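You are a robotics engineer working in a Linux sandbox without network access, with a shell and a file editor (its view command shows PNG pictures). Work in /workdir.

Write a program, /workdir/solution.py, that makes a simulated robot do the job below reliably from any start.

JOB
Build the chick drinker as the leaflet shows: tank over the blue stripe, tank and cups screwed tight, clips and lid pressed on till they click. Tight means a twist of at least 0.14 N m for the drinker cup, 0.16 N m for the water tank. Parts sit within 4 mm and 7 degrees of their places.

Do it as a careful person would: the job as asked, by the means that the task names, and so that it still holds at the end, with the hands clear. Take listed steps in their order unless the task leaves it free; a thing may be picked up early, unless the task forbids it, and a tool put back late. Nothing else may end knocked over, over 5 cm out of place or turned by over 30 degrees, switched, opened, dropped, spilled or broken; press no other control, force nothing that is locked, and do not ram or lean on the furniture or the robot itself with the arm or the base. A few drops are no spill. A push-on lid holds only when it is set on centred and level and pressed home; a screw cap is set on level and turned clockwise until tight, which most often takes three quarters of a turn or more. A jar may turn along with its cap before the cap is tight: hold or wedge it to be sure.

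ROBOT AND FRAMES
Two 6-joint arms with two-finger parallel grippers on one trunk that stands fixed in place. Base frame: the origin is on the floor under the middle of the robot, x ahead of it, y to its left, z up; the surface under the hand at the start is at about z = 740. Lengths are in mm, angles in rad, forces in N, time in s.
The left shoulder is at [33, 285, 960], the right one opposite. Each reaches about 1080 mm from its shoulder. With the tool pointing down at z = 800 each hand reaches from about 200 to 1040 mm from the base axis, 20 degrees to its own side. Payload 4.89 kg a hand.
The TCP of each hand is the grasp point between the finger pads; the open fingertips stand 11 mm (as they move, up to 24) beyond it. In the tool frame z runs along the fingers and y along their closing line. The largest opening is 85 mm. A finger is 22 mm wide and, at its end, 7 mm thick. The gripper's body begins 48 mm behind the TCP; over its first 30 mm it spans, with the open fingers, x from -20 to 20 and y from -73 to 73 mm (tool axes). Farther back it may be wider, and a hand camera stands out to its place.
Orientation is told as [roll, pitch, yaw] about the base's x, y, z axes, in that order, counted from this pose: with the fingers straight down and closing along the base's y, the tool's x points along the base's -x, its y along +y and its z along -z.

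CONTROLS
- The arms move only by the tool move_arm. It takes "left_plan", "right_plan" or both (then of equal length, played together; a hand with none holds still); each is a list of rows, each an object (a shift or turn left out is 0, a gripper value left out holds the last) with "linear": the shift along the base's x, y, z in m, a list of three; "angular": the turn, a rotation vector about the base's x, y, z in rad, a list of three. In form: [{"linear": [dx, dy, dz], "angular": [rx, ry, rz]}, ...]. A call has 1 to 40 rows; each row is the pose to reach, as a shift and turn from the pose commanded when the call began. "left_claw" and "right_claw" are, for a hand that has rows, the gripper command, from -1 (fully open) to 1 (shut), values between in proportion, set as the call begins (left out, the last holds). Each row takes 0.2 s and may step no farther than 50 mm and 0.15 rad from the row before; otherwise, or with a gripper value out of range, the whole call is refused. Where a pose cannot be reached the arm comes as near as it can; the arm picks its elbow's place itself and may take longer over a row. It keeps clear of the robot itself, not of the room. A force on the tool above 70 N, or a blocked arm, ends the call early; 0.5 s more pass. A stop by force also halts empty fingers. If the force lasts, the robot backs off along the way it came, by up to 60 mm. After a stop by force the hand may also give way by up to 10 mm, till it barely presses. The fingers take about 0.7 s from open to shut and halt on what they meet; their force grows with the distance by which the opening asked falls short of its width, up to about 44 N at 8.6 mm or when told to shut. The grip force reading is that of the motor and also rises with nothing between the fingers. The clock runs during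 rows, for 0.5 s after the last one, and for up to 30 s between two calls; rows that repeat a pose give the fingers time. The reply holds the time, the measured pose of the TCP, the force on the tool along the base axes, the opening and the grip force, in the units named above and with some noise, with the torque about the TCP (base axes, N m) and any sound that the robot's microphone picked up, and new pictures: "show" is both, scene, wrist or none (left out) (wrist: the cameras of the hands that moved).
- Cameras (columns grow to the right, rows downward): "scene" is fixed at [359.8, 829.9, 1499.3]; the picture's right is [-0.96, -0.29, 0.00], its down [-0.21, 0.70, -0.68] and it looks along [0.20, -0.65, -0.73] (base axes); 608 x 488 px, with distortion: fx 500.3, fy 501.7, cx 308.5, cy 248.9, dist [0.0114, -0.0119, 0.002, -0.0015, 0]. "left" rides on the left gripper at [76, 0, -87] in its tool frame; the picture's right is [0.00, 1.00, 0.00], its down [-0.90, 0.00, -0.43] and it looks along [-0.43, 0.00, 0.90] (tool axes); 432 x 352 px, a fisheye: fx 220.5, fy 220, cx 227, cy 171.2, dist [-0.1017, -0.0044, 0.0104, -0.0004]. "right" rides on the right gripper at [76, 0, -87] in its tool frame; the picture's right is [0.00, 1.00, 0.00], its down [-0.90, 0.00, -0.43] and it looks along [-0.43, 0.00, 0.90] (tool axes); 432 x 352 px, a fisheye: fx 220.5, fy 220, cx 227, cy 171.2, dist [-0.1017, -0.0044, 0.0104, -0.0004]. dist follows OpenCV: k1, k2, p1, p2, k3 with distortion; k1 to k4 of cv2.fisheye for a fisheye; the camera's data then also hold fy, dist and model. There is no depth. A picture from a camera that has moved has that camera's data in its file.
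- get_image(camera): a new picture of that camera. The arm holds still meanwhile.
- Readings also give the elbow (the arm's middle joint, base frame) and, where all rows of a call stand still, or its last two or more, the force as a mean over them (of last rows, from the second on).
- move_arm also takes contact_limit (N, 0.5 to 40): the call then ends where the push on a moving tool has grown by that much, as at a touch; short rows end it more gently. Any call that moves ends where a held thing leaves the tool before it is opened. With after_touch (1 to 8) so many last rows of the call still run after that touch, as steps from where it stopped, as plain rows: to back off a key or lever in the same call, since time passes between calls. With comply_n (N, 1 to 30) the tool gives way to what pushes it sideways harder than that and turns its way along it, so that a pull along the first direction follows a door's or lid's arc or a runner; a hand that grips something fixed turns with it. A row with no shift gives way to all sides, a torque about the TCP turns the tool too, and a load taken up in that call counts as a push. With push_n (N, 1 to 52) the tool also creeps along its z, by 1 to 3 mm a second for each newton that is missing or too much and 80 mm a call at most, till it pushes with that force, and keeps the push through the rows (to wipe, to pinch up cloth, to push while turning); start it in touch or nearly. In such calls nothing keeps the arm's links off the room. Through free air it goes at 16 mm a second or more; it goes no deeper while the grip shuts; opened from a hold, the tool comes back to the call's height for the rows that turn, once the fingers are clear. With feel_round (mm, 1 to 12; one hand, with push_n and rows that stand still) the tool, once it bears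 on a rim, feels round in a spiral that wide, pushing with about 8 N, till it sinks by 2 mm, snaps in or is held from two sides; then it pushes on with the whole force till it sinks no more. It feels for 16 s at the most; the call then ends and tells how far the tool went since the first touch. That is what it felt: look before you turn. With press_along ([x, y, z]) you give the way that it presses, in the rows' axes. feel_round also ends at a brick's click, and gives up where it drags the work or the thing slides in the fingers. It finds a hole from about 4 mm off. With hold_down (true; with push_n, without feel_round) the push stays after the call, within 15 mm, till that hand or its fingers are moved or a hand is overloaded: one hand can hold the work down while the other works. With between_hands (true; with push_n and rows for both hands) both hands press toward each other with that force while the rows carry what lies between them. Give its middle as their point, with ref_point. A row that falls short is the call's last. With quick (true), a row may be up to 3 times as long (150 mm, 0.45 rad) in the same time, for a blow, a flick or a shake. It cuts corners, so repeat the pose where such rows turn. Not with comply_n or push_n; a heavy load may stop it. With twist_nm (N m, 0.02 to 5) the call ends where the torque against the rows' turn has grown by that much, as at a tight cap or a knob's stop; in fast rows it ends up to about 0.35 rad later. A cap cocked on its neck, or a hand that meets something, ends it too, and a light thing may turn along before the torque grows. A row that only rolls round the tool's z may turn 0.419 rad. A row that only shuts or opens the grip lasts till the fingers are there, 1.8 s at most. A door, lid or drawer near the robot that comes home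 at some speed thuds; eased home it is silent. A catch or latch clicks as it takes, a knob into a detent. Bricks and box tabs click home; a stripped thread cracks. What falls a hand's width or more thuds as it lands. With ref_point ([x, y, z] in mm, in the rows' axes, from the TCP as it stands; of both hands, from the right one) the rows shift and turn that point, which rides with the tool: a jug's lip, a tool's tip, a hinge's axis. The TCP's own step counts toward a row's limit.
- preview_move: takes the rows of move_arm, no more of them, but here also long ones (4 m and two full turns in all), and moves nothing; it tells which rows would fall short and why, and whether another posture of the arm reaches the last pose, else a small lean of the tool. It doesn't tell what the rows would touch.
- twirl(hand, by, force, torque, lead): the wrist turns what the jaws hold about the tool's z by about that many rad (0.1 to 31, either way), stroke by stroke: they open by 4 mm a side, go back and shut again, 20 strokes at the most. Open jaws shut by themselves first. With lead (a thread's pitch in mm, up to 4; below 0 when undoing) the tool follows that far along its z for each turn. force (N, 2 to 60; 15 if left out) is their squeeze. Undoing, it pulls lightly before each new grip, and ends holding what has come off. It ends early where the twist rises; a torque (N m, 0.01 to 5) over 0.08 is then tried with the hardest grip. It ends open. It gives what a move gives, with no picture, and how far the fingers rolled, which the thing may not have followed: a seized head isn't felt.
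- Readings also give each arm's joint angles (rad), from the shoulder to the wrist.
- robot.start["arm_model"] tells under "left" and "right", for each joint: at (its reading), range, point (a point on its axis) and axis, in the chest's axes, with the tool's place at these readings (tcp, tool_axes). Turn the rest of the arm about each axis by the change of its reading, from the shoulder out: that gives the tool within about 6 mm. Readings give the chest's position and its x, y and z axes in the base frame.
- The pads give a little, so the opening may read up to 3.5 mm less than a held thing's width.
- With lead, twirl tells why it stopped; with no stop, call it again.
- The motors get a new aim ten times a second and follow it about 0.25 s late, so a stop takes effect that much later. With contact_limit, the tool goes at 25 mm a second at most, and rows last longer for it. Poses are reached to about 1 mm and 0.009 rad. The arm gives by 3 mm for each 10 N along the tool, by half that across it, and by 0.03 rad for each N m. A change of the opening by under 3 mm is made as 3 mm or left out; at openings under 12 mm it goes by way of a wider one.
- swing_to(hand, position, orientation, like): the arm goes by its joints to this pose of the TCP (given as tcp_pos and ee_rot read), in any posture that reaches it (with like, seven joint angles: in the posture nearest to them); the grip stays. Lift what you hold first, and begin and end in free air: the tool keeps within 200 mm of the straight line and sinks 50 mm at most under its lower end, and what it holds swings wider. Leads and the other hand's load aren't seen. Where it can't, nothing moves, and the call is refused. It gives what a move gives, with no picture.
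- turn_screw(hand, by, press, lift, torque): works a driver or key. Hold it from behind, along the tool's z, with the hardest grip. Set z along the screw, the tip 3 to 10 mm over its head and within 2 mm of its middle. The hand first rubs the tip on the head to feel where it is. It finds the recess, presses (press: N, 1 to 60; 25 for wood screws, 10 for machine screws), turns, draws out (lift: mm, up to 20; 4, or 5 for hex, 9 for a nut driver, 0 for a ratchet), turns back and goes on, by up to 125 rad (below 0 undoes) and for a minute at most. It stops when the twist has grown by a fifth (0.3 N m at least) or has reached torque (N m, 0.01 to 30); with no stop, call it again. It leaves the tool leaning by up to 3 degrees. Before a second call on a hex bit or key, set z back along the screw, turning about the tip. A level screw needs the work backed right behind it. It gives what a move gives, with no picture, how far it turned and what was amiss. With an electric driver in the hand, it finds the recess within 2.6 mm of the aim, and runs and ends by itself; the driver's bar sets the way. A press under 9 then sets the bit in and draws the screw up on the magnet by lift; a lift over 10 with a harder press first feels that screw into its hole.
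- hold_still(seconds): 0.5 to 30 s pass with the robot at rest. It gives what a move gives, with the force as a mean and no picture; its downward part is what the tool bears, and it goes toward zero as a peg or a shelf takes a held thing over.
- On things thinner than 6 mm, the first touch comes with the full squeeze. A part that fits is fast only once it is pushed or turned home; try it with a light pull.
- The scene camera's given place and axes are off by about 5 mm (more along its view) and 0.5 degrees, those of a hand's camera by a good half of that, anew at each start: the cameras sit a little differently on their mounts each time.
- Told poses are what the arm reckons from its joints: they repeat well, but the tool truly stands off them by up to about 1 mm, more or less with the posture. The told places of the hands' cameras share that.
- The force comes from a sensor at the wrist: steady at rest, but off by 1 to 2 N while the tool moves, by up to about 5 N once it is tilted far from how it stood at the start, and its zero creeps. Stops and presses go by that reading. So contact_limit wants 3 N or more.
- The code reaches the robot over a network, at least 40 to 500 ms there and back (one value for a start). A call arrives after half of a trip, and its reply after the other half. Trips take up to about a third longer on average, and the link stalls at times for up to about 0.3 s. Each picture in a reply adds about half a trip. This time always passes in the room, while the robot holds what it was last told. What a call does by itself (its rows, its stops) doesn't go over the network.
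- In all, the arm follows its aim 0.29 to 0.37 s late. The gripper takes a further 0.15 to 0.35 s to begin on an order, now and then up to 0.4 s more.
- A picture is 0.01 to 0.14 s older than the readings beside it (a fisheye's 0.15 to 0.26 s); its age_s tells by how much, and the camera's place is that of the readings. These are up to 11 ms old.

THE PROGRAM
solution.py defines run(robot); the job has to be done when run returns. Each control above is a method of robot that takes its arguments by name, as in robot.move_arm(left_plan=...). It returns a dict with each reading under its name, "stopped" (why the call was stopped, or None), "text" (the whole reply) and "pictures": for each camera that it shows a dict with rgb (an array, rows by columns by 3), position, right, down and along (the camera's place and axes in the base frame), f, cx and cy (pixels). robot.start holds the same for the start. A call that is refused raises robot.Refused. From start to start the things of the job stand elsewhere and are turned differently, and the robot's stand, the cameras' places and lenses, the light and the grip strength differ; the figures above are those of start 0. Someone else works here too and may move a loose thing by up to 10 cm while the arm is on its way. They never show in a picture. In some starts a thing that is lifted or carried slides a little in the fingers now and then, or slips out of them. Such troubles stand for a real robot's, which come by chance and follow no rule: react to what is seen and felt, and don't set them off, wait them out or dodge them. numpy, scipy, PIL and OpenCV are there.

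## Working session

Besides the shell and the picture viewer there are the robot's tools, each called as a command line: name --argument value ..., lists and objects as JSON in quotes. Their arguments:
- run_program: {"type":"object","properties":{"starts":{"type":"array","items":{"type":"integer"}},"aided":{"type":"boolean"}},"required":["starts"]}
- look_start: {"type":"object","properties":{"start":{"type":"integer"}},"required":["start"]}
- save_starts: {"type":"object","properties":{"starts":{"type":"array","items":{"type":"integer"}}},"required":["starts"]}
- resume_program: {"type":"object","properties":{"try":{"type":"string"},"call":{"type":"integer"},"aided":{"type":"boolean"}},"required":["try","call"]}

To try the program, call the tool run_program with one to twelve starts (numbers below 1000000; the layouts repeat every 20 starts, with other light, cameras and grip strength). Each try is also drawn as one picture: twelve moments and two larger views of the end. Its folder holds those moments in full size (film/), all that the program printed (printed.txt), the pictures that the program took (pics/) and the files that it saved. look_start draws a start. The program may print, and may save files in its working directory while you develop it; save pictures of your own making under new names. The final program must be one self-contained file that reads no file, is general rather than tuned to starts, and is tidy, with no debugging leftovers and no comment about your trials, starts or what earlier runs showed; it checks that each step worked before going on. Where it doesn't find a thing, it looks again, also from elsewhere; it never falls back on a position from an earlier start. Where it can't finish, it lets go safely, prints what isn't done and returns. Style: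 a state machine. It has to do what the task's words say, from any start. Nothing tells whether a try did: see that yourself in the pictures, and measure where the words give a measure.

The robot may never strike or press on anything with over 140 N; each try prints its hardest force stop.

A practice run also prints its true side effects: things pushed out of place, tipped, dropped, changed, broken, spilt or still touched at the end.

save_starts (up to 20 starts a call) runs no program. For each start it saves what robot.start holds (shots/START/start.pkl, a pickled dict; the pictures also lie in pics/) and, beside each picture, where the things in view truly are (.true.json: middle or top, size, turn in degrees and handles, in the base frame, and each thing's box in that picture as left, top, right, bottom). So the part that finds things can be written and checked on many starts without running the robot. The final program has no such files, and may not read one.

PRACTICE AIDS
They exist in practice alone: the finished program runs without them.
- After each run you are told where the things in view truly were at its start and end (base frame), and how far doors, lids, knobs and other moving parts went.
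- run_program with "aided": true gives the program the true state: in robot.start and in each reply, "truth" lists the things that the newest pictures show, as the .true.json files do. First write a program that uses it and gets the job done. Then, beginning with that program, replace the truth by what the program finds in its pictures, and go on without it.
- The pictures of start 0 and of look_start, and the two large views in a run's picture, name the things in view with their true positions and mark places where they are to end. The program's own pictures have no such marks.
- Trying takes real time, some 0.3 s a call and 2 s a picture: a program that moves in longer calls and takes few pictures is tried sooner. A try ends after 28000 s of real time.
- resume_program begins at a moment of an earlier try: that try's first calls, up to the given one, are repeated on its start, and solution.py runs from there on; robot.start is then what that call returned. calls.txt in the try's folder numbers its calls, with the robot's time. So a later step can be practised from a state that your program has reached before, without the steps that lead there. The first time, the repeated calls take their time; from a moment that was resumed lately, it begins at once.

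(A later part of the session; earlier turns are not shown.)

```bash
cd /workdir && cat src/b_vision.py | head -330
```

```text
# -------------------------------------------------------------------------------------- seeing

FIELD = 1.0  # the greatest angle from its axis at which a hand camera sees


def ramp(value, none, full):
    return np.clip((value - none) / (full - none), 0, 1).astype(np.float32)


def paint(image, pixels, value):
    """Fills the convex hull of the pixels."""
    cv2.fillConvexPoly(image, cv2.convexHull((16 * pixels).astype(np.int32)), value, shift=4)


class Camera:
    """What is learnt of one hand camera: the error of its told place, and the table's tint."""

    def __init__(self):
        self.error = Frame()
        self.tints = []


class View:
    """One picture of a hand camera, with the fingers as they stood."""

    def __init__(self, camera, picture, tool, width):
        self.camera, self.lens = camera, picture
        axes = np.array([picture[axis] for axis in ('right', 'down', 'along')]).T
        self.told = Frame(picture['position'], Rotation.from_matrix(axes).as_matrix())
        self.image = cv2.GaussianBlur(picture['rgb'].astype(np.float32), (0, 0), 0.6)
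        red, green, blue = cv2.split(np.log(cv2.GaussianBlur(self.image, (0, 0), 0.5) + 4))
        self.tint = cv2.merge([red - green, blue - green, green])
        balls = finger_balls(round(width))
        self.fingers = tool.outer(balls[:, :3]), balls[:, 3]
        self.colours = {}
        self.tool, self.width = tool, width  #DBG
        if tool.origin[2] > TABLE + 200:
            self.note_table_tint()

    @property
    def pose(self):
        return self.told * self.camera.error

    def bent(self, angle):
        """Where the fisheye shows a ray at this angle from its axis, in focal lengths."""
        return angle * np.polyval([*self.lens['dist'][::-1], 1], angle * angle)

    def project(self, points):
        """The pixels at which points appear, and whether they lie within the fisheye's field."""
        x, y, z = np.moveaxis(self.pose.inner(points), -1, 0)
        aside = np.hypot(x, y) + 1e-9
        angle = np.arctan2(aside, z)
        scale = self.bent(angle) / aside
        column = x * scale * self.lens['f'] + self.lens['cx']
        row = y * scale * self.lens['fy'] + self.lens['cy']
        rows, columns = self.image.shape[:2]
        within = (angle < FIELD) & (abs(column - columns / 2) < columns / 2 - 5)
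        return np.stack([column, row], -1), within & (abs(row - rows / 2) < rows / 2 - 5)

    @staticmethod
    def sample(image, pixels):
        """The image's values at a two-dimensional array of pixels."""
        return cv2.remap(image, pixels.astype(np.float32), None, cv2.INTER_LINEAR)

    def unmasked(self):
        """An image that is 1 where the room shows and 0 where the gripper does."""
        image = np.ones(self.image.shape[:2], np.float32)
        around = np.array(np.meshgrid(*[(-1, -0.5, 0, 0.5, 1)] * 3)).reshape(3, -1).T + 1e-6
        around /= norm(around, axis=1, keepdims=True)
        for middle, radius in zip(*self.fingers):
            paint(image, self.project(middle + (radius + 3) * around)[0], 0)
        return image * (self.rays()[..., 2] > np.cos(FIELD))

    def shows(self, points, things):
        """Which points lie in the picture, hidden neither by the fingers nor by the things."""
        eye = self.pose.origin
        shown = self.project(points)[1]
        middles, radii = self.fingers
        length = norm(points - eye, axis=1, keepdims=True)
        ahead = (points - eye) / length @ (middles - eye).T
        slack = (radii + 1) ** 2 - (((middles - eye) ** 2).sum(1) - ahead ** 2)
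        shown &= ~((slack > 0) & (ahead - np.sqrt(abs(slack)) < length)).any(1)
        for thing in things:
            if shown.any():
                shown[shown] = thing.depth(eye, points[shown]) > 1
        return shown

    def rays(self, crop=np.s_[:, :]):
        """The way that each pixel of a crop looks, in the camera's axes."""
        row, column = (index[crop] for index in np.indices(self.image.shape[:2]))
        x = (column - self.lens['cx']) / self.lens['f']
        y = (row - self.lens['cy']) / self.lens['fy']
        aside, angles = np.hypot(x, y) + 1e-9, np.linspace(0, 1.5, 150)
        angle = np.interp(aside, self.bent(angles), angles)
        return np.dstack([x / aside * np.sin(angle), y / aside * np.sin(angle), np.cos(angle)])

    def silhouette(self, thing, things):
        """Masks of the thing's visible pixels and of a rim round them, and the share that shows."""
        inside, rim = np.zeros((2, *self.image.shape[:2]), bool)
        pixels, within = self.project(thing.pose.outer(thing.kind.hull))
        if within.mean() < 0.3:
            return inside, rim, 0.0
        (left, top), (right, bottom) = np.maximum(pixels.min(0) - 14, 0), pixels.max(0) + 14
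        crop = np.s_[int(top):int(bottom), int(left):int(right)]
        rays = self.rays(crop)
        points, eye = self.pose.outer(1500 * rays.reshape(-1, 3)), self.pose.origin
        depth = thing.depth(eye, points).reshape(rays.shape[:2])
        shape = np.isfinite(depth)
        clear = self.unmasked[crop] > 0
        away = cv2.distanceTransform((~shape).astype(np.uint8), cv2.DIST_L2, 3)
        inside[crop], rim[crop] = shape & clear, (away > 1.2) & (away < 5) & clear
        for other in things:
            if other is not thing and other.kind.name != 'leaflet':
                other_depth = other.depth(eye, points).reshape(shape.shape)
                rim[crop] &= np.isinf(other_depth)
                inside[crop] &= depth < other_depth
        return inside, rim, inside.sum() / max(1, shape.sum())

    def note_table_tint(self):
        x, y = np.meshgrid(np.arange(450, 900, 10), np.arange(-350, 550, 10))
        pixels, within = self.project(np.dstack([x, y, np.full(x.shape, TABLE)]))
        within &= self.sample(self.unmasked, pixels) > 0.5
        if within.sum() > 500:
            self.camera.tints.append(np.median(self.sample(self.tint, pixels)[within], 0))

    def colour(self, name):
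        """An image of how much each pixel has the named colour, judged against the table's."""
        if name not in self.colours:
            red, blue, light = cv2.split(self.tint - np.median(self.camera.tints, 0))
            warmth = 1 + 1.26 * red - 1.7 * blue  # 0 for grey, 1 for the table's brown
            hue = 0.8 * red + 0.6 * blue  # above 0 towards red, below 0 towards green
            tan = ramp(abs(hue), 0.35, 0.2)
            plain = tan * ramp(abs(warmth + 0.1), 0.75, 0.45)
            black = tan * ramp(light, -0.05, -0.35) * ramp(warmth, 1.3, 0.8)
            dull = tan * ramp(warmth, 0.75, 0.45) * ramp(light, 0.8, 0.5)
            table = tan * ramp(warmth, 0.35, 0.6) * ramp(light, 0.6, 0.35) * (1 - black)
            self.colours[name] = dict(
                table=table,
                black=black,
                red=ramp(hue, 0.2, 0.4),
                yellow=ramp(hue, -0.2, -0.4) * ramp(warmth, 1.2, 1.6) * ramp(light, 0, 0.3),
                green=ramp(hue, -0.25, -0.55) * ramp(warmth, 1.8, 1.3),
                blue=ramp(warmth, -0.6, -1.1),
                grey=plain * ramp(light, -0.9, -0.3) * ramp(light, 0.8, 0.5),
                dull=dull,
                dark=np.maximum(dull, black),
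                pale=plain * ramp(light, -0.8, -0.3),
                light=plain * ramp(light, 0.1, 0.4),
                paper=(1 - table) * ramp(light, 0.2, 0.7))[name].astype(np.float32)
        return self.colours[name]

    def evidence(self, colour, world, level):
        """An image of how far each pixel speaks for (1) or against (-1) a stray thing's colour.

        What lies beyond the table tells nothing, nor do known faces that have this colour. Other
        faces tell little if they reach over the level of the thing, since they may hide it.
        """
        faces, floors = np.zeros(self.image.shape[:2], np.uint8), [-1.0]
        eye, ways = self.pose.origin, self.rays() @ self.pose.axes.T
        points = eye + ways * (eye[2] - TABLE) / np.maximum(-ways[..., 2:], 1e-3)
        faces[world.table.flat_distance(points) > 0] = 255
        solids = [(thing.pose.outer(solid.hull)[:, 2].max(), thing, solid)
                  for thing in world.things for solid in thing.kind.solids]
        for top, thing, solid in sorted(solids, key=first):
            for points in (solid.hull, solid.hull[solid.hull[:, 2] == solid.high[2]]):
                pixels, within = self.project(thing.pose.outer(points))
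                if within.any():
                    paint(faces, pixels, 255 if thing.kind.name == 'leaflet' else len(floors))
                    floors.append(-0.2 if top > level else -1.0)
        image = self.colour(colour)
        alike = np.bincount(faces.flat, image.flat, 256) > 0.3 * np.bincount(faces.flat, None, 256)
        alike[0], alike[255] = False, True
        mute = cv2.dilate(alike[faces].astype(np.uint8), np.ones((5, 5))) > 0
        image = np.maximum(2 * image - 1, np.resize(floors, 256)[faces])
        return (image * self.unmasked * ~mute).astype(np.float32)


class TopView:
    """Pictures laid over each other as seen from straight above, within a window (x0, x1, y0, y1)."""
    CELL = 2.5

    def __init__(self, views, window):
        self.views = views
        self.x, self.y = np.meshgrid(np.arange(*window[:2], self.CELL),
                                     np.arange(*window[2:], self.CELL), indexing='ij')
        self.layers = {}

    def blend(self, images, z, prior):
        """One image a view, as a mean for each cell at height z; nearer views count more."""
        points = np.dstack([self.x, self.y, np.full(self.x.shape, TABLE + z)]).astype(np.float32)
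        total, weights = 0.01 * prior, 0.01
        for view, image in zip(self.views, images):
            pixels, within = view.project(points)
            nearness = (400 / norm(points - view.pose.origin, axis=-1)) ** 4
            weight = within * view.sample(view.unmasked, pixels) * nearness
            total, weights = total + weight * view.sample(image, pixels), weights + weight
        return (total / weights).astype(np.float32)

    def layer(self, colour, z):
        """How much each cell at height z over the table has the colour."""
        if (colour, z) not in self.layers:
            self.layers[colour, z] = self.blend([view.colour(colour) for view in self.views], z, 0.3)
        return self.layers[colour, z]

    def likeness(self, kind, yaw):
        """How well the kind's marks agree with the pictures at each cell, from 0 to 1."""
        score = 1.0
        for mark in kind.marks:
            size = max(norm(np.maximum(-solid.low, solid.high)[:2]) for solid in mark.solids)
            count = int((size + 16) / self.CELL)
            steps = np.arange(-count, count + 1) * self.CELL
            x, y = np.meshgrid(steps, steps, indexing='ij')
            points = Frame.upright(0, 0, 0, yaw).inner(np.dstack([x, y, 0 * x]))
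            distance = np.min([solid.flat_distance(points) for solid in mark.solids], 0)
            near, far = mark.band or (-np.inf, -1)
            kernel = np.clip(np.minimum(distance - near, far - distance) / self.CELL + 0.5, 0, 1)
            share = cv2.filter2D(self.layer(mark.colour, mark.z), -1, kernel / kernel.sum(),
                                 borderType=cv2.BORDER_REPLICATE)
            score = score * (1 - mark.weight + mark.weight * share)
        return score

    def find(self, kind):
        """The poses in which such a thing may stand, the likeliest first."""
        yaws = [0.0]
        if kind.name == 'leaflet':
            yaws = np.arange(-0.5, 0.5, 0.02)
        elif kind.period:
            yaws = np.arange(0, kind.period, max(0.06, 4 / kind.radius))
        best, best_yaw = np.zeros((2, *self.x.shape))
        for yaw in yaws:
            score = self.likeness(kind, yaw)
            best_yaw[score > best] = yaw
            best = np.maximum(best, score)
        while best.max() > 0.12:
            cell = np.unravel_index(best.argmax(), best.shape)
            yield Frame.upright(self.x[cell], self.y[cell], TABLE, best_yaw[cell])
            best[np.hypot(self.x - self.x[cell], self.y - self.y[cell]) < kind.radius + 10] = 0


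# How far a fit may shift (mm) and turn (rad) a thing, along and about its own axes.
SLIDING = np.array([8, 8, 0, 0, 0, 0.2])
SEATED = np.array([3, 3, 0, 0, 0, 0.01])
TUMBLED = np.array([2, 2, 2, 0.1, 0.1, 0.1])
HELD = np.array([0, 0, 7, 0, 0, 0])
MOUNTED_CAMERA = np.array([4, 4, 4, 0.01, 0.01, 0.01])


class Outline:
    """The edge points of a thing, and of all it bears, that a view should show."""

    def __init__(self, view, root, things):
        self.view, self.root = view, root
        points, tangents = [], []
        for thing in things:
            if thing.rests_on(root):
                pose = thing.pose
                for solid in thing.kind.solids:
                    places, ways = solid.edges(pose.inner(view.pose.origin))
                    clear = (places[:, 2] > solid.low[2]) | solid.foot | (pose.tilt > 0.4)
                    points.append(pose.outer(places[clear]))
                    tangents.append(ways[clear] @ pose.axes.T)
        points, tangents = np.vstack(points), np.vstack(tangents)
        pixels = view.project(points)[0]
        along = view.project(points + tangents)[0] - pixels
        length = norm(along, axis=1)
        shown = view.shows(points, things) & (length > 0.25)
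        self.points, self.pixels = points[shown], pixels[shown]
        self.along = along[shown] / length[shown, None]
        self.across = self.along[:, ::-1] * (-1, 1)
        flow = [view.project(self.points + 0.1 * axis)[0] - self.pixels for axis in np.eye(3)]
        self.flow = 10 * np.stack([(way * self.across).sum(1) for way in flow], 1)

    def __len__(self):
        return len(self.points)

    def lever(self, frame):
        """How many pixels across its edge each point moves for each twist of the frame."""
        moment = np.cross(self.points - frame.origin, self.flow)
        return np.hstack([self.flow @ frame.axes, moment @ frame.axes])

    def contrast(self, reach):
        """Offsets across the edges, in half pixels up to reach, and the contrast at each."""
        offsets = np.arange(-reach - 1, reach + 1.1, 0.5)
        line = self.pixels[:, None] + offsets[:, None] * self.across[:, None]
        profile = sum(self.view.sample(self.view.image, line + aside * self.along[:, None])
                      for aside in (-1, 0, 1)) / 3
        return offsets[1:-1], norm(profile[:, 2:] - profile[:, :-2], axis=-1)

    def misses(self, reach):
        """How many pixels off each point the clearest edge lies; NaN where there is none."""
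        offsets, contrast = self.contrast(reach)
        peak = contrast[:, 1:-1].argmax(1) + 1
        before, top, after = (contrast[np.arange(len(peak)), peak + step] for step in (-1, 0, 1))
        fine = 0.25 * (before - after) / np.minimum(before - 2 * top + after, -1e-6)
        return np.where((top >= before) & (top >= after) & (top > 5), offsets[peak] + fine, np.nan)

    def hits(self):
        """Which of the points have an edge close by."""
        return abs(self.misses(1.5)) < 0.9 if len(self) else np.zeros(0, bool)


def scan(views, thing, things, freedom):
    """Moves the thing to the best match of its edges, on a grid over the freest three twists."""
    outlines = [outline for view in views if len(outline := Outline(view, thing, things)) >= 12]
    if not outlines:
        return
    lever = np.vstack([outline.lever(thing.pose) for outline in outlines])
    contrast = np.vstack([outline.contrast(30)[1] for outline in outlines])
    sway = freedom * np.sqrt((lever ** 2).mean(0))
    counts = np.minimum(sway, 10).round().astype(int) * (sway >= np.sort(sway)[-3])
    grids = [np.arange(-count, count + 1) * size / max(pixels, 1e-9)
             for count, size, pixels in zip(counts, freedom, sway)]
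    twists = np.array(np.meshgrid(*grids)).reshape(6, -1).T
    index = np.clip(np.round((twists @ lever.T + 30.5) * 2), 0, contrast.shape[1] - 1).astype(int)
    score = np.sqrt(np.minimum(contrast, 40))[np.arange(len(lever)), index].mean(1)
    score -= 0.05 * ((twists / np.maximum(freedom, 1e-9)) ** 2).sum(1)
    thing.pose = thing.pose.nudged(twists[score.argmax()])


def adjust(views, movers, things, freedom, cameras=(), reaches=(2.5, 2, 1.5, 1.5)):
    """Fits the movers' poses, and the cameras' errors, to the edges in the views."""
    unknowns = [*movers, *cameras]
    spread = np.concatenate([freedom] * len(movers) + [MOUNTED_CAMERA] * len(cameras))
    spread[5:6 * len(movers):6] *= [bool(thing.kind.period) for thing in movers]
    moved = np.zeros(len(spread))
    for reach in reaches:
        rows, misses = [np.zeros((0, len(spread)))], [np.zeros(0)]
```

```bash
cd /workdir && cat src/b_vision.py | tail -n +331
```

```text
        for view in views:
            for index, thing in enumerate(movers):
                outline = Outline(view, thing, things)
                if len(outline) >= 12:
                    row = np.zeros((len(outline), len(unknowns), 6))
                    row[:, index] = outline.lever(thing.pose)
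                    if cameras:
                        row[:, unknowns.index(view.camera)] = -outline.lever(view.pose)
                    rows.append(row.reshape(len(outline), -1) * spread)
                    misses.append(outline.misses(reach))
        rows, misses = np.vstack(rows), np.concatenate(misses)
        rows, misses = rows[np.isfinite(misses)], misses[np.isfinite(misses)]
        step = np.zeros(len(spread))
        for _ in range(5):
            weights = 1 / (1 + ((misses - rows @ step) / (reach / 3)) ** 2)
            step = np.linalg.solve(rows.T * weights @ rows + np.eye(len(step)),
                                   rows.T @ (weights * misses) - moved)
        moved += step
        for unknown, twist in zip(unknowns, (step * spread).reshape(-1, 6)):
            if unknown in cameras:
                unknown.error = unknown.error.nudged(twist)
            else:
                unknown.pose = unknown.pose.nudged(twist)


def agreement(views, thing, things):
    """The share of the thing's edges that the views show in their places."""
    hits = np.concatenate([Outline(view, thing, things).hits() for view in views])
    return hits.mean() if len(hits) >= 12 else 0.0


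def measure(views, thing, things, freedom):
    """Fits one thing to the views and tells how well its edges then agree with them."""
    freedom = freedom * (1, 1, 1, 1, 1, bool(thing.kind.period))
    scan(views, thing, things, freedom)
    adjust(views, [thing], things, freedom)
    return agreement(views, thing, things)


def presence(views, thing, things):
    """How clearly the thing's colour fills its silhouette and no more: at best 1."""
    scores, weights = [], []
    for view in views:
        inside, rim, share = view.silhouette(thing, things)
        if share > 0.3 and rim.any():
            colour = view.colour(thing.kind.colour)
            scores.append(colour[inside].mean() - colour[rim].mean())
            weights.append(share / norm(thing.middle - view.pose.origin) ** 4)
    return np.average(scores, weights=weights) if scores else 0.0


def filling(view, thing, things):
    """The share of the thing's visible silhouette that has its colour."""
    inside = view.silhouette(thing, things)[0]
    return view.colour(thing.kind.colour)[inside].mean() if inside.sum() > 20 else 0.0


def badges_match(views, thing, things, hidden=1.0):
    """Whether a badge of the thing has its colour in some view; hidden if none should show."""
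    seen = []
    for colour, point in thing.kind.badges:
        point = thing.pose.outer(np.array([point], float))
        seen += [view.sample(view.colour(colour), view.project(point)[0][None]).item()
                 for view in views if view.shows(point, things).all()]
    return max(seen) > 0.3 if seen else hidden


def window_round(place, size):
    return place[0] - size, place[0] + size, place[1] - size, place[1] + size


class Stray:
    """A part that may lie anywhere and any way up, sought where its colour shows unexplained."""
    SHADED = dict(black='dark', grey='dull', light='pale')  # colours that take in all its sides
    TOPPLES = [(0, tilt, 0) for tilt in range(0, 181, 30)]  # in degrees; all that round parts need
    ROLLS = [(0, -90, 0), (90, 0, 0), (-90, 0, 0)]

    def __init__(self, kind, views, world):
        self.kind, self.views, self.world = kind, views, world
        self.images = self.evidence(TABLE)
        self.random = np.random.default_rng(0)
        self.aloft = False  # whether it may lie on something other than the table

    def evidence(self, level):
        colour = self.SHADED.get(self.kind.colour, self.kind.colour)
        return [view.evidence(colour, self.world, level) for view in self.views]

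    def over_stand(self, points):
        reach = [stand.kind.bounds.flat_distance(stand.pose.inner(points)) for stand in self.world.all('stand')]
        return np.min(reach, 0) < 30 if reach else np.zeros(points.shape[:-1], bool)

    def places(self, window, lead):
        """The places where its middle may be, the likeliest and nearest to the lead first."""
        top, levels = TopView(self.views, window), np.arange(8, 150, 10)
        scores = np.array([cv2.GaussianBlur(top.blend(self.images, z, -1), (0, 0), 1.6) for z in levels])
        cells = np.array([np.dstack([top.x, top.y, np.full(top.x.shape, TABLE + z)]) for z in levels])
        scores *= (levels < self.kind.bounds.high[2])[:, None, None] | self.over_stand(cells[0])
        for thing in self.world.things:
            if scores.max() > 0:
                scores[scores > 0] *= thing.distance(cells[scores > 0]) > 0
        blobs, found = ndimage.label(scores > 0.2)[0], []
        for label, box in enumerate(ndimage.find_objects(blobs), 1):
            blob = scores[box] * (blobs[box] == label)
            core = cells[box][blob > 0.8 * blob.max()]
            bulk = min(1, np.count_nonzero(blob) / 40)
            found.append((bulk * blob.max() - norm(core.mean(0) - lead) / 900, core.mean(0)))
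        log('      places', ' '.join('%.2f %s' % (v, p.round()) for v, p in sorted(found, key=first, reverse=True)[:4]))  #DBG
        return [place for _, place in sorted(found, key=first, reverse=True)]

    def overlaps(self, poses):
        """For each pose, the evidence within the part's silhouettes and their area."""
        points = np.array([pose.outer(self.kind.hull) for pose in poses])
        ends = np.cumsum([len(solid.hull) for solid in self.kind.solids])[:-1]
        results = np.zeros((len(poses), 2))
        for view, image in zip(self.views, self.images):
            pixels = view.project(points)[0]
            corner = np.clip(pixels.min((0, 1)), 0, np.subtract(image.shape[::-1], 2)).astype(int)
            right, bottom = np.maximum(pixels.max((0, 1)).astype(int), corner) + 2
            crop = image[corner[1]:bottom, corner[0]:right]
            for result, hull in zip(results, pixels - corner):
                mask = np.zeros(crop.shape, np.uint8)
                for solid in np.split(hull, ends):
                    paint(mask, solid, 1)
                covered = crop[mask > 0]
                result += covered.sum(), np.count_nonzero(covered)
        return results

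    def posed(self, middle, axes):
        """The pose with this middle and these axes, resting on the table unless it is aloft."""
        pose = Frame(middle, axes) * Frame(-self.kind.middle)
        lift = TABLE - pose.outer(self.kind.hull)[:, 2].min()
        return pose if self.aloft and lift < 0 else pose.shifted(UP * lift)

    def climb(self, pose):
        """The best pose nearby, by random steps that get shorter."""
        reach = self.kind.bounds.high - self.kind.middle
        sizes = np.array([3 + reach / 6, np.minimum(0.3, 12 / norm(reach * (1 - np.eye(3)), axis=1))])
        for scale in np.geomspace(1, 0.1, 18):
            steps = self.random.normal(0, scale * sizes, (24, 2, 3))
            steps *= self.random.random(steps.shape) < 0.5
            poses = [self.posed(pose.outer(self.kind.middle + shift), pose.axes @ turned(turn))
                     for shift, turn in (0 * sizes, *steps)]
            overlap, pose = self.best(poses)
        return overlap, pose

    def best(self, poses):
        return max(zip(self.overlaps(poses)[:, 0], poses), key=first)

    def fit(self, place):
        """A score as that of World.rate, and the part as it lies near this place."""
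        found, self.images, self.aloft = [], self.evidence(place[2] - 8), self.over_stand(place)
        for _ in range(3):
            starts = [self.best([self.posed(place, turned(UP * yaw) @ turned(posture)) for yaw in yaws])
                      for posture in np.radians(self.TOPPLES + self.ROLLS * bool(self.kind.period))
                      for yaws in np.arange(0, FULL, FULL / 48).reshape(4, -1)]
            found += [self.climb(pose) for _, pose in sorted(starts, key=first)[-20:]]
            place = max(found, key=first)[1].outer(self.kind.middle)
        parts = [Thing(self.kind, pose) for _, pose in sorted(found, key=first)[-30:]]
        for part in parts:
            adjust(self.views, [part], [part, *self.world.things], TUMBLED, reaches=(4, 3, 2, 1.5, 1.5))
        for yaws in np.arange(0, FULL, FULL / 96).reshape(2, -1):
            parts.append(Thing(self.kind, self.best([Frame.upright(*place[:2], TABLE, yaw) for yaw in yaws])[1]))
            measure(self.views, parts[-1], [parts[-1], *self.world.things], SLIDING)
        merits = np.array([self.merit(part) for part in parts])
        evidence, area = self.overlaps([part.pose for part in parts]).T
        best = np.argmax(merits + 1.5 * evidence / area.mean().clip(1))
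        return merits[best] + evidence[best] / max(area[best], 300), parts[best]

    def merit(self, part):
        """How well the part's edges agree; less if it hovers or is sunk, more if it is upright."""
        things, points = [part, *self.world.things], part.pose.outer(self.kind.hull)
        height = points[:, 2].min() - TABLE
        gap = min([height] + [thing.distance(points).min() for thing in self.world.things])
        badges = badges_match(self.views, part, things, 0.75)
        return (agreement(self.views, part, things) * (badges if self.kind.badges else 1)
                - max(0, -height - 2.5, gap - 6) / 20 + 0.1 * (part.pose.tilt < 0.1))


class World:
    """The things as far as they are known."""
    AREA = (180, 1320, -640, 940)  # where the table may be
    CONVINCING = 1.05  # the least sum of agreeing edges and colour, each a share up to 1

    def __init__(self):
        self.things = []
        self.table = None  # its top, without a narrow border
        self.bare = None  # the places of a grid over it, and whether they showed bare table
        self.leads = []  # places near which a missing thing may be

    def all(self, name):
        return [thing for thing in self.things if thing.kind.name == name]

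    def loose(self, name=None):
        """The parts that still stand on the table."""
        return [thing for thing in self.things
                if thing.kind.grips and not thing.host and name in (None, thing.kind.name)]

    def missing(self):
        return [kind for kind in KINDS.values() if len(self.all(kind.name)) < kind.count]

    @property
    def window(self):
        return tuple(np.c_[self.table.low, self.table.high][:2].flat)

    def find_table(self, views):
        top = TopView(views, self.AREA)
        bare = ndimage.binary_opening(top.layer('table', 0) > 0.6, np.ones((15, 15)))
        if not bare.any():
            raise Trouble('the table was not seen')
        patches = ndimage.label(bare)[0]
        table = patches == np.bincount(patches[bare]).argmax()
        x, y = (np.percentile(grid[table], (1.5, 98.5)) for grid in (top.x, top.y))
        self.table, self.bare = Box(x, y, (TABLE - 1, TABLE)), (top.x, top.y, top.layer('table', 0))

    def is_bare(self, place, radius):
        """Whether bare table was seen in a circle, well away from its edge."""
        x, y, bare = self.bare
        return (self.table.flat_distance(place) < -80
                and bare[np.hypot(x - place[0], y - place[1]) < radius].mean() > 0.85)

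    def is_vacant(self, place, but=None):
        others = [thing for thing in self.things if not thing.rests_on(but)]
        return all(thing.distance(place[None] + 12 * UP)[0] > 6 for thing in others)

    def rate(self, views, thing, pose):
        """Fits the thing to the views from about this pose; gives a score and the fitted pose."""
        views = sorted(views, key=lambda view: norm(view.pose.origin - pose.origin))
        views = [view for view in views if view.project(pose.origin)[1]][:4]
        things = [thing, *(other for other in self.things if other is not thing)]
        before, results = thing.pose, [(0.0, pose)]
        for turn in (0, HALF) if thing.kind.period == FULL else (0,):
            thing.pose = pose * Frame.upright(0, 0, 0, turn)
            if views:
                score = measure(views, thing, things, SLIDING) + presence(views, thing, things)
                results.append((score * badges_match(views, thing, things), thing.pose))
                log('      rate', thing, '%.2f %.2f' % (score, results[-1][0]))  #DBG
        thing.pose = before
        return max(results, key=first)

    def discover(self, views):
        """Adds those of the missing things that the views show standing on the table."""
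        top = TopView(views, self.window)
        for kind in self.missing():
            wanted = kind.count - len(self.all(kind.name))
            poses = (pose for pose in top.find(kind) if self.is_vacant(pose.origin))
            if kind.name == 'leaflet':
                self.things += [Thing(kind, pose) for pose in itertools.islice(poses, 1)]
                continue
            rated = [self.rate(views, Thing(kind, pose), pose)
                     for pose in itertools.islice(poses, wanted + 3)]
            for score, pose in sorted(rated, key=first, reverse=True)[:wanted]:
                if score > self.CONVINCING and self.is_vacant(pose.origin):
                    self.things.append(Thing(kind, pose))

    def identify(self, views, kind, lead):
        """Adds and gives a missing part that the views show near the lead, however it lies."""
        stray = Stray(kind, views, self)
        for place in stray.places(window_round(lead, 45 + kind.radius), lead)[:2]:
            score, part = stray.fit(place)
            part.straighten()
            log('  identified %.2f' % score, part, part.middle)  #DBG
            if score > 0.65 * self.CONVINCING:
                self.things.append(part)
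                return part
        return None

    def locate(self, views, thing):
        """Measures a loose thing anew, also if it was moved; tells whether it was seen."""
        if not thing.stands:
            return max(filling(view, thing, self.things) for view in views) > 0.35
        rated = [self.rate(views, thing, thing.pose)]
        if rated[0][0] < self.CONVINCING + 0.3:
            top = TopView(views, window_round(thing.pose.origin, 150 + thing.kind.radius))
            poses = (pose for pose in top.find(thing.kind) if self.is_vacant(pose.origin, thing))
            rated += [self.rate(views, thing, pose) for pose in itertools.islice(poses, 3)]
        score, pose = max(rated, key=first)
        if score > self.CONVINCING:
            thing.pose = pose
        return score > self.CONVINCING

    def review(self, view):
        """Follows or forgets the loose parts in whose place the view shows bare table."""
        for thing in self.loose():
            if norm(thing.middle - view.pose.origin) < 450:
                inside, _, share = view.silhouette(thing, self.things)
                if share > 0.7 and view.colour('table')[inside].mean() > 0.65:
                    log('   gone', thing)  #DBG
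                    if not self.locate([view], thing):
                        self.forget(thing)

    def confirm(self, view, thing):
        """Whether the view shows a built-in part in its place."""
        place = thing.pose
        score = measure([view], thing, self.things, SEATED) + filling(view, thing, self.things)
        log('  confirm %.2f' % score, 'colour %.2f' % filling(view, thing, self.things), place.inner(thing.pose.origin))  #DBG
        thing.pose = place
        return score > self.CONVINCING

    def forget(self, thing):
        self.things.remove(thing)
        self.leads.append(thing.middle)
```

```bash
cd /workdir && cat src/c_arm.py
```

```text
# ------------------------------------------------------------------------------------ the arms

class Arm:
    """One arm with its gripper and camera. Every move is reckoned from the measured pose."""
    OPEN = 85.3
    REACH = 811  # from the shoulder to the first wrist joint, a little short of stretched out
    CAMERA = np.array([76.35, 0, -86.7])  # its place in the tool frame

    def __init__(self, robot, side, sounds):
        self.robot, self.side, self.sounds = robot, side, sounds
        self.sign = 1 if side == 'left' else -1
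        self.shoulder = np.add(robot.start['chest position'], (60, 420 * self.sign, 0))
        self.camera = Camera()
        self.load, self.load_width = None, 0.0
        self.last_held = None  # the last place where the load was surely held
        self.bias = np.zeros(3)  # how the camera's told place differs from the tool's, hereabouts
        self.read(robot.start)

    def read(self, reply):
        axes = Rotation.from_euler('xyz', reply[f'{self.side}_ee_rot']).as_matrix() @ TOOL_DOWN
        self.pose = Frame(reply[f'{self.side}_tcp_pos'] + self.bias, axes)
        self.width = reply[f'{self.side}_gripper_width']
        self.force = np.array(reply[f'{self.side}_wrist_force'])

    def call(self, control, **arguments):
        try:
            reply = getattr(self.robot, control)(**arguments)
        except self.robot.Refused as refusal:
            raise Trouble(f'{control} was refused: {refusal}') from refusal
        self.read(reply)
        for heard in re.findall(r'^heard: (.*)$', reply['text'], re.MULTILINE):
            self.sounds += re.findall(r'snap|click|pop|thud|crack', heard)
        extra = [l[:160] for l in reply['text'].split('\n') if not l.startswith(('left_', 'right_', 'chest', 'clock', 'left joints', 'right joints', 'stopped in row', 'stops so far', 'truth'))]  #DBG
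        Arm.calls = getattr(Arm, 'calls', 0) + 1  #DBG
        log('    #%d %.0fs %s' % (Arm.calls, reply['clock'], self.side[0]), self.pose, 'w%.1f' % self.width, 'F', self.force, 'T', np.array(reply[self.side + '_wrist_torque']), {k: v for k, v in arguments.items() if 'plan' not in k and 'claw' not in k and k != 'hand'} or '', (reply["stopped"] or "")[:130], *extra)  #DBG
        return reply

    def heading(self, tool):
        """The direction in which the arm points when the tool has this pose."""
        x, y, _ = tool.outer(-242.2 * UP) - self.shoulder
        return np.arctan2(y, x) + self.sign * np.arcsin(min(1.0, 134 / np.hypot(x, y)))

    def roll(self, tool):
        """The last joint's angle, near enough."""
        aside = Frame.upright(0, 0, 0, self.heading(tool)).axes[:, 1] @ tool.axes
        return np.arctan2(-aside[0], aside[1])

    def limb(self, tool):
        """How much reach is to spare at this pose, and balls that cover wrist and forearm."""
        ahead, aside, _ = Frame.upright(0, 0, 0, self.heading(tool)).axes.T
        axis = np.cross(tool.axes[:, 2], aside)
        wrist = tool.outer(-242.2 * UP) - 100 * axis / norm(axis)
        end = wrist + 127 * self.sign * aside
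        out, up = (end - self.shoulder) @ ahead, (end - self.shoulder) @ UP
        length = np.hypot(out, up)
        cosine = (length ** 2 + 425 ** 2 - 392 ** 2) / (2 * 425 * length)
        rise = np.arctan2(up, out) + np.arccos(np.clip(cosine, -1, 1))
        elbow = self.shoulder + 425 * (np.cos(rise) * ahead + np.sin(rise) * UP)
        balls = np.c_[[wrist, (wrist + end) / 2, *np.linspace(end, elbow, 7)], [62, 48, 62] + [52] * 6]
        angles = 2.95 - abs(self.roll(tool)), norm(axis) - 0.55
        return min(self.REACH - length, out - 150, 200 * min(angles)), balls

    def sweep(self, start, goal, step):
        """Poses from start to goal, that keep the last joint within its range."""
        ends = []
        for tool in (start, goal):
            yaw = self.heading(tool) + self.roll(tool)
            lean = turn_of(tool_pose(0, 0, 0, yaw).axes.T @ tool.axes)
            ends.append(np.array([*tool.origin, yaw, *lean]))
        change = ends[1] - ends[0]
        count = int(max(norm(change[:3]) / step, norm(change[3:]) / 0.135)) + 1
        return [tool_pose(*state[:4]) * Frame(axes=turned(state[4:]))
                for state in np.linspace(*ends, count + 1)[1:]]

    def play(self, start, poses, width=None, **options):
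        rows = [{'linear': list((pose.origin - start.origin) / 1000),
                 'angular': list(turn_of(pose.axes @ start.axes.T))} for pose in poses]
        if width is not None:
            options[f'{self.side}_claw'] = float(np.clip(1 - 2 * width / self.OPEN, -1, 1))
        return self.call('move_arm', **{f'{self.side}_plan': rows}, **options)

    def move(self, goal, step=45, rest=0, width=None):
        """Goes to the goal through free air, by steps of this length; gently with a load."""
        start = self.pose
        poses = self.sweep(start, goal, min(step, 24) if self.load else step)
        parts = -(-len(poses) // 21)
        for part in np.array_split(np.array(poses), parts):
            resting = [goal] * rest * (part[-1] is poses[-1])
            reply = self.play(start, [*part, *resting], width)
            start = part[-1]
            self.check_load()
            if reply['stopped']:
                raise Trouble(f'the {self.side} arm was stopped: {reply["stopped"]}')
        if norm(self.pose.origin - goal.origin) > 20:
            raise Trouble(f'the {self.side} arm fell short')

    def settle(self, goal, width=None):
        """Goes to the goal and takes out what error is left."""
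        self.move(goal, 25, 1, width)
        if norm(self.pose.origin - goal.origin) > 0.3:
            self.move(goal, 25, 1)

    def feel(self, shift, limit, step=2.5):
        """Shifts the tool slowly till it meets this force; tells whether it did."""
        count = min(38, int(norm(shift) / step) + 1)
        poses = [self.pose.shifted(shift * share) for share in np.linspace(0, 1, count + 1)[1:]]
        touched = self.play(self.pose, poses, contact_limit=limit)['stopped']
        self.check_load()
        return bool(touched)

    def feel_round(self, way):
        """Pushes the load along the way and rubs it round; tells whether it found a hold."""
        reply = self.play(self.pose, [self.pose] * 2, push_n=8, feel_round=3, press_along=way.tolist())
        self.check_load()
        return bool(re.search('sank|snapped|two sides', reply['stopped'] or ''))

    def nudge(self, shift):
        """Shifts the tool's aim a little, whatever it presses on."""
        self.play(self.pose, [self.pose.shifted(shift)] * 2)

    def twirl(self, angle, torque, pitch):
        """Screws the load on or off; gives the angle rolled and whether it ended tight."""
        reply = self.call('twirl', hand=self.side, by=angle, force=20, torque=torque,
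                          lead=np.copysign(pitch, angle))
        rolled = re.search(r'fingers rolled: (-?[\d.]+)', reply['text'])
        return abs(float(rolled[1])) if rolled else 0.0, 'torque' in (reply['stopped'] or '')

    def set_jaws(self, width):
        self.play(self.pose, [self.pose], width)

    @property
    def dropped(self):
        return bool(self.load) and self.width < self.load_width - 6

    def check_load(self):
        if self.dropped:
            raise Trouble(f'the {self.load.kind.name} has left the fingers')
        self.last_held = self.pose.origin

    def look(self):
        """Takes a picture, and brings the tool's pose into agreement with the camera's."""
        reply = self.robot.get_image(camera=self.side)
        picture = reply['pictures'][self.side]
        change = picture['position'] - self.pose.outer(self.CAMERA)
        self.bias, self.pose = self.bias + change, self.pose.shifted(change)
        view = View(self.camera, picture, self.pose, self.width)
        Arm.calls = getattr(Arm, 'calls', 0) + 1; Arm.truth = reply.get('truth') or []  #DBG
        log('    #%d picture' % Arm.calls, self.bias)  #DBG
        return view


# ------------------------------------------------------------------------------------ planning

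@dataclass(eq=False)
class Seat:
    """Where a part belongs on its host, and how it is brought home.

    It slides home over the last depth mm, and first comes to rest proud mm short of its place.
    """
    part: str
    host: object  # the stand, or the seat of the part that bears this one
    offset: Frame
    depth: float
    proud: float = 0.0
    snap: float = 0.0  # the greatest force with which it may be pressed till it clicks
    pitch: float = 0.0  # that of its thread
    way: tuple = (0, 0, -1)
    poke: Grip = None  # where shut fingers can push it home again
    thing: Thing = None
    tries: int = 0

    @property
    def bearer(self):
        return self.host.thing if isinstance(self.host, Seat) else self.host

    @property
    def pose(self):
        return (self.bearer or self.host).pose * self.offset

    def takes(self, part):
        """Whether the seat is free and a part that was found astray lies in it after all."""
        if self.thing or self.pitch or not self.bearer or part.kind.name != self.part:
            return False
        return any(part.pose.near(self.pose * Frame.upright(0, 0, 0, turn), 4, 0.2) for turn in part.kind.turns)


def leaflet_steps(stand):
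    """The seats in the order of the leaflet."""
    at = Frame.upright
    pipe = Seat('pipe', stand, at(0, 0, 56), 22)
    clips = [Seat('clip', stand, at(x, 0, 64), 15, 1.1, snap=38, poke=Grip(0, 19)) for x in SADDLES]
    plugs = [Seat('plug', pipe, at(x, 0, -1, yaw), 16, way=(-1, 0, 0), poke=Grip(0, 5, along=29.5))
             for x, yaw in ((162, 0), (-162, HALF))]
    cups = [Seat('cup', pipe, at(x, 0, 22), 7, 4.4, pitch=1.5) for x in BRASS_STUDS[::-1]]
    floats = [Seat('float', cup, at(0, 0, 16), 22) for cup in cups]
    tank = Seat('tank', pipe, at(BLUE_STUD, 0, 22), 9, 5, pitch=1.5)
    strainer = Seat('strainer', tank, at(0, 0, 116), 24)
    lid = Seat('lid', strainer, at(0, 0, 33), 8, 1, snap=26, poke=Grip(0, 28))
    return [pipe, *clips, *plugs, *cups, *floats, tank, strainer, lid]


@dataclass
class Pick:
    """A way to take a thing: by which arm and grip, at which pose of the tool."""
    score: float
    arm: Arm
    thing: Thing
    grip: Grip
    tool: Frame
    lookout: Frame
    spot: Frame = None  # where to set it down, if it cannot go straight to its seat

    @property
    def hold(self):
        """The thing's pose in the tool frame."""
        return self.tool.inverse() * self.thing.pose


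@dataclass
class Landing:
    """A way to put a held thing down: its turn at the place, and where to look from before."""
    score: float
    turn: Frame
    lookout: Frame


def best_of(options):
    return max(options, key=lambda option: option.score, default=None)


class Planner:
    """Chooses grasps, places and routes that are within reach and clear of the things."""
    SPREAD = 14  # how much wider than a part the jaws stand when they take or leave it
    RISE = 68  # how far over a part the hand looks at it
    LEANS = (0.0, 0.12, 0.25, 0.38, 0.5, 0.62, 0.74)

    def __init__(self, world, arms):
        self.world, self.arms = world, arms
        self.blocked = []  # spots on which a part could not be set down
        self.failed = []  # poses of the tool at which a part could not be taken

    def gaps(self, arm, tools, width, skip=(), load=None, extra=()):
        """The gap between arm and things at each of these poses; -inf if one is impossible."""
        limbs = [arm.limb(tool) for tool in tools]
        if min(spare for spare, _ in limbs) < 0:
            return np.full(len(tools), -np.inf)
        hand = np.vstack([finger_balls(round(width)), BODY_BALLS])
        if load:
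            kind, hold = load
            hand = np.vstack([hand, np.c_[hold.outer(kind.hull), np.zeros(len(kind.hull))]])
        balls = np.array([np.vstack([np.c_[tool.outer(hand[:, :3]), hand[:, 3]], limb])
                          for tool, (_, limb) in zip(tools, limbs)])
        middles, radii = balls[..., :3], balls[..., 3]
        if (middles[..., 2] - 1.13 * radii)[radii > 0].min() < TABLE + 1:
            return np.full(len(tools), -np.inf)
        gaps = [(thing.distance(middles) - radii).min(1) for thing in (*self.world.things, *extra)
                if thing not in skip and not isinstance(thing.host, Arm)]
        return np.min([np.full(len(tools), 1000), *gaps], 0)

    def clearance(self, *arguments, **options):
        """The least of the gaps."""
        return self.gaps(*arguments, **options).min()

    @staticmethod
    def effort(arm, tool):
        """What counts against a pose: a long turn to it, and an arm or wrist near its limit."""
        return (3 * abs(arm.roll(tool) - arm.roll(arm.pose)) + 8 * max(0, abs(arm.roll(tool)) - 2)
                + 0.15 * max(0, 40 - arm.limb(tool)[0]))

    @staticmethod
    def gripping(grip, turn, pitch, rise):
        """The tool's pose on a part, the middle of the pads this far over the grip's tips."""
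        axes = turned(UP * (grip.turn + turn)) @ turned([0, pitch, 0]) @ TOOL_DOWN
        return Frame((grip.along, 0, grip.tips + rise), axes) * Frame(UP * (7 - fingertip(grip.width)))

    def holds(self, kind, grip, lean):
        """The poses that a standing part can have in the tool frame, by this grip and lean."""
        for turn, pitch in itertools.product((0, HALF) if kind.period else (0,), {lean, -lean}):
            yield self.gripping(grip, turn, pitch, 7 * np.cos(lean) + 11 * np.sin(lean)).inverse()

    def pick(self, arm, thing, grip, tool, least):
        """The pick with the tool at this pose; None unless it leaves more than the least gap."""
        path = [tool * Frame(-UP * back) for back in (0, 20, 45, self.RISE)]
        gap = self.clearance(arm, path, grip.width + self.SPREAD, [thing])
        failures = sum(tool.near(other, 8, 0.4) for other in self.failed)
        score = min(gap, 22) - self.effort(arm, tool) - 30 * tool.lean - 15 * failures
        return Pick(score, arm, thing, grip, tool, path[-1]) if gap > least and failures < 2 else None

    def picks(self, arm, thing, grip, hold, least):
        """The ways to take a standing thing with this hold."""
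        tools = [thing.pose * Frame.upright(0, 0, 0, turn) * hold.inverse()
                 for turn in ((0,) if thing.kind.period else thing.kind.turns)]
        return [pick for tool in tools if (pick := self.pick(arm, thing, grip, tool, least))]

    def righting_picks(self, thing, grip):
        """The ways to take a toppled thing, the better the more upright they can put it down."""
        turns, floor = (0, HALF) if thing.kind.period else thing.kind.turns, max(thing.lowest, TABLE)
        if thing.kind.name == 'pipe':
            tools = [roll * self.gripping(grip, turn, 0, 13.5)
                     for roll in quarter_rolls(UP * grip.width / 2) for turn in turns]
        else:
            tools = [self.gripping(grip, turn, pitch, 7)
                     for pitch in np.linspace(-HALF, HALF, 48, endpoint=False) for turn in turns]
        for tool in (thing.pose * tool for tool in tools):
            if tool.lean > 1.15 or abs(tool.axes[2, 1]) > 0.4:
                continue
            back = max(0, floor + 3 - finger_floor(tool, grip.width)) / np.cos(tool.lean)
            tool = tool * Frame(-UP * back)
            hands = [finger_balls(round(grip.width + more)) + (0, 0, -rise, 0)
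                     for more, rise in ((6, 0), (self.SPREAD, 12), (self.SPREAD, 24))]
            hands = np.vstack(hands)
            if back > 10 or (thing.distance(tool.outer(hands[:, :3])) < hands[:, 3]).any():
                continue
            for pick in filter(None, (self.pick(arm, thing, grip, tool, 1) for arm in self.arms)):
                posture = self.posture(thing.kind, pick.hold, grip.width)
                leans = np.array([tool.lean, (posture * pick.hold.inverse()).lean])
                pick.score += (30 * tool.lean - 10 * leans @ leans - 25 * posture.tilt - back / 2
                               - 30 * abs(tool.axes[2, 1]))
                yield pick

    def posture(self, kind, hold, width):
        """How a part so held is put on a table at the origin.

        It stands, or falls upright, if the hand can lean far enough; else it is laid on its side.
        """
        tool = hold.inverse()
        axis, leans, steady = tool.axes[:, 1], (-0.7, 1.15), min(0.5, 13 / kind.bounds.high[2])
        if kind.name == 'pipe' and abs(tool.axes[2, 0]) < 0.01:
            axis, leans, steady = tool.axes[:, 0], both(0.95), 0.7
        lean = np.arctan2(np.cross(axis, tool.axes[:, 2])[2], -tool.axes[2, 2])
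        tilt = lean - np.clip(lean, *leans)
        if abs(tilt) > steady:
            tilt = np.copysign(max(abs(tilt), HALF / 2), tilt)
        pose = Frame(axes=turned(-tilt * axis))
        fingers = min(finger_floor(pose * tool, width + more) for more in (0, self.SPREAD))
        return pose.shifted(-UP * min(pose.outer(kind.hull)[:, 2].min(), fingers - 2.4))

    def landing(self, arm, thing, hold, width, seat):
        """The best way to bring a part, so held, to its seat; None if there is none."""
        kind, options = thing.kind, []
        for angle in kind.turns:
            turn = Frame.upright(0, 0, 0, angle)
            place = seat.pose * turn
            tool = place * hold.inverse()
            entry = tool.shifted(-place.axes @ seat.way * (seat.depth + 5))
            gap = self.clearance(arm, [tool, entry], width + self.SPREAD, [thing, seat.bearer])
            for rise, ahead in itertools.product((62, 42), (40, 20, 0)) if gap > 2 else ():
                above = entry.shifted(UP * (tool.origin[2] + rise - entry.origin[2]))
                lookout = above.shifted(-ahead * tool.axes[:, 0] * (1, 1, 0))
                if self.clearance(arm, [above, lookout], width, [thing], (kind, hold)) > 8:
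                    across = abs(tool.axes[:, 1] @ seat.pose.axes[:, 0]) * (not kind.period)
                    score = min(gap, 22) - self.effort(arm, tool) + (rise + ahead) / 5 + 6 * across
                    options.append(Landing(score, turn, lookout))
                    break
        return best_of(options)

    def deliveries(self, thing, seat, grip=None):
        """Triples of arm, hold and landing by which the part can be brought to its seat.

        A threaded part must be held upright; others lean far only where nothing else reaches.
        """
        grip, found = grip or thing.kind.grips[0], []
        for lean in self.LEANS[:1] if seat.pitch else self.LEANS[:5]:
            if not found or lean < 0.2:
                found += [(arm, hold, landing)
                          for arm in self.arms for hold in self.holds(thing.kind, grip, lean)
                          if (landing := self.landing(arm, thing, hold, grip.width, seat))]
        return found

    def direct(self, thing, deliveries, least=4):
        """The best pick from which the same arm can bring the thing to its seat."""
        if not thing.stands:
            return None
        options = []
        for arm, hold, landing in sorted(deliveries, key=lambda way: way[1].lean):
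            if options and hold.lean > options[0].tool.lean + 0.01:
                break
            for pick in self.picks(arm, thing, thing.kind.grips[0], hold, least):
                pick.score += landing.score / 2
                options.append(pick)
        return best_of(options)

    def any_picks(self, thing):
        """The ways to take a thing by any grip, leaning no more than it needs."""
        if not thing.stands:
            return [pick for grip in thing.kind.grips for pick in self.righting_picks(thing, grip)]
        options = []
        for lean in self.LEANS:
            for arm, grip in itertools.product(self.arms, thing.kind.grips):
                for hold in self.holds(thing.kind, grip, lean):
                    options += self.picks(arm, thing, grip, hold, 1)
            if options and best_of(options).score > 10 - 30 * lean:
                break
        return options

    def relay(self, thing, deliveries):
        """The best pick of any sort, with a spot from which the thing can go on to its seat."""
        options = sorted(self.any_picks(thing) if deliveries else [], key=lambda pick: -pick.score)
        for rank, pick in enumerate(options):
            if sum(better.arm is pick.arm for better in options[:rank]) < 2:
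                pick.spot = self.spot(pick.arm, thing, pick.hold, pick.grip.width, deliveries)
                if pick.spot:
                    return pick
        return None

    def free_places(self, thing, arms):
        """Bare places on the table with room for the thing; near ones, in the arms' reach, first."""
        kind = thing.kind
        places = np.array(list(itertools.product(range(380, 900, 30), range(-360, 620, 30), [TABLE])))
        gaps = [other.distance(places + 10 * UP) for other in self.world.things if other is not thing]
        gaps += [norm(places - spot.origin, axis=1) for spot in self.blocked]
        places = places[np.min(gaps, 0) > 40 + min(kind.radius, 30) + 0.45 * kind.bounds.high[2]]
        reach = [np.min([norm((places - arm.shoulder)[:, :2], axis=1) for arm in choice], 0)
                 for choice in arms]
        cost = norm(places - thing.pose.origin, axis=1) + 4 * np.maximum(np.max(reach, 0) - 780, 0)
        return (place for place in places[np.argsort(cost)[:150]]
                if self.world.is_bare(place, kind.radius + 30))

    def spot(self, arm, thing, hold, width, deliveries):
        """A pose on the table for the held thing, from which it can go on to its seat."""
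        kind, posture = thing.kind, self.posture(thing.kind, hold, width)
        deliveries = [way for way in deliveries if way[1].lean < 0.01] or deliveries
        for place in self.free_places(thing, [[arm], [way[0] for way in deliveries] or [arm]]):
            poses = [Frame.upright(*place, yaw) for yaw in np.arange(0, FULL, FULL / 12)]
            tools = {pose: pose * posture * hold.inverse() for pose in poses}
            for pose, tool in sorted(tools.items(), key=lambda item: self.effort(arm, item[1])):
                path = [tool.shifted(way * rise) for way in (UP, -tool.axes[:, 2])
                        for rise in (0, 30, self.RISE)]
                if self.clearance(arm, path, width + self.SPREAD, [thing], (kind, hold)) > 20:
                    with thing.imagined(pose):
                        if not deliveries or self.direct(thing, deliveries, 15):
                            return pose * posture
                    if not kind.period:
                        break
        return None

    def vantages(self, arm, place, rise, count=3):
        """Poses, at least rise over a place, from which the camera sees it from several sides."""
        heading, options = arm.heading(tool_pose(*place, 0)), []
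        samples = place + 15 * circle(6)
        for roll in np.linspace(-2.6, 2.6, 11):
            tool = tool_pose(*place, heading + roll) * Frame((55, 0, 0))
            poses = (self.raised(arm, tool, place[2] + rise + more) for more in range(0, 240, 40))
            for pose in poses:
                if self.clearance(arm, [pose], Arm.OPEN) > 30:
                    eye = pose.outer(Arm.CAMERA)
                    depths = [thing.depth(eye, samples) for thing in self.world.things]
                    merit = np.mean(np.min(depths, 0) > 0.93) - norm(eye - place) / 400
                    options.append((merit, (eye - place) / norm(eye - place), pose))
                    break

        def worth(choice):
            spread = min(norm(one[1] - other[1]) for one in choice for other in choice
                         if one is not other)
            return sum(map(first, choice)) + 2 * spread

        choice = max(itertools.combinations(options, count), key=worth, default=options)
        poses = [pose for _, _, pose in choice]
        return poses if arm.roll(arm.pose) < 0 else poses[::-1]

    def escape(self, arm):
        """The sideways shift after which the load can rise without catching on an overhang."""
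        def merit(shift):
            path = [arm.pose.shifted(shift) * Frame(-UP * back) for back in range(4, self.RISE, 8)]
            gap = self.clearance(arm, path, arm.width, load=(arm.load.kind, arm.load.offset))
            return min(gap, 8) - norm(shift) / 10

        return max([np.zeros(3), *circle(8) * 12, *circle(8) * 24], key=merit)

    def route(self, arm, goal, width):
        """Poses by which the arm gets to the goal: up, across and down, as low as is clear.

        It may come close to things only near its ends. If need be it crosses nearer to the robot.
        """
        ends, load = (arm.pose, goal), arm.load and (arm.load.kind, arm.load.offset)
        end_gaps = [self.clearance(arm, [tool], width, load=load) for tool in ends]
        near = [(tool.origin, gap - 3) for tool, gap in zip(ends, end_gaps) if np.isfinite(gap)]
        least = min([0] + [gap - 3 for _, gap in near])
        # The tank is the one loose thing that is tall enough to be moved into the way.
        leeway = Kind('leeway', 0, ROUND, (Drum(115, (0, 130)),), ())
        tanks = [Thing(leeway, tank.pose) for tank in self.world.loose('tank')]

        def room(start, end, extra=()):
            """The least share that is left of the wanted gap."""
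            tools = arm.sweep(start, end, 30)
            wanted = np.array([min([30] + [gap + norm(tool.origin - place) / 8 for place, gap in near])
                               for tool in tools])
            gaps = self.gaps(arm, tools, width, load=load, extra=extra)
            return ((gaps - least) / (wanted - least)).min()

        routes, lowest = [(0.25, None)], max(end.origin[2] for end in ends)
        for inward, height in itertools.product((0, 50, 130, 230), np.arange(lowest, 1260, 30)):
            corners = [self.raised(arm, tool, height, inward) for tool in ends]
            share = min(room(ends[0], corners[0]), room(corners[1], ends[1]))
            if share > routes[-1][0] and (share := min(share, room(*corners, tanks))) > routes[-1][0]:
                routes.append((share, corners))
                if share >= 1:
                    break
        share, corners = routes[-1]
        log('  route %.2f' % share, inward, corners) if inward else 0  #DBG
        if not corners:
            raise Trouble(f'the {arm.side} arm has no clear way')
        return [corner for corner, end in zip(corners, ends) if norm(corner.origin - end.origin) > 3] + [goal]

    @staticmethod
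    def raised(arm, tool, height, inward=0):
        """The tool at this height, drawn in as far as its reach needs; upright if drawn in more."""
        tool = tool.shifted(UP * (height - tool.origin[2]))
        way = (arm.shoulder - tool.origin) * (1, 1, 0)
        if inward:
            tool = tool_pose(*tool.origin, arm.heading(tool) + arm.roll(tool))
        for _ in range(int(max(norm(way) - 480, 0) / 8)):
            if arm.limb(tool)[0] > inward + 1:
                break
            tool = tool.shifted(8 * way / norm(way))
        return tool
```

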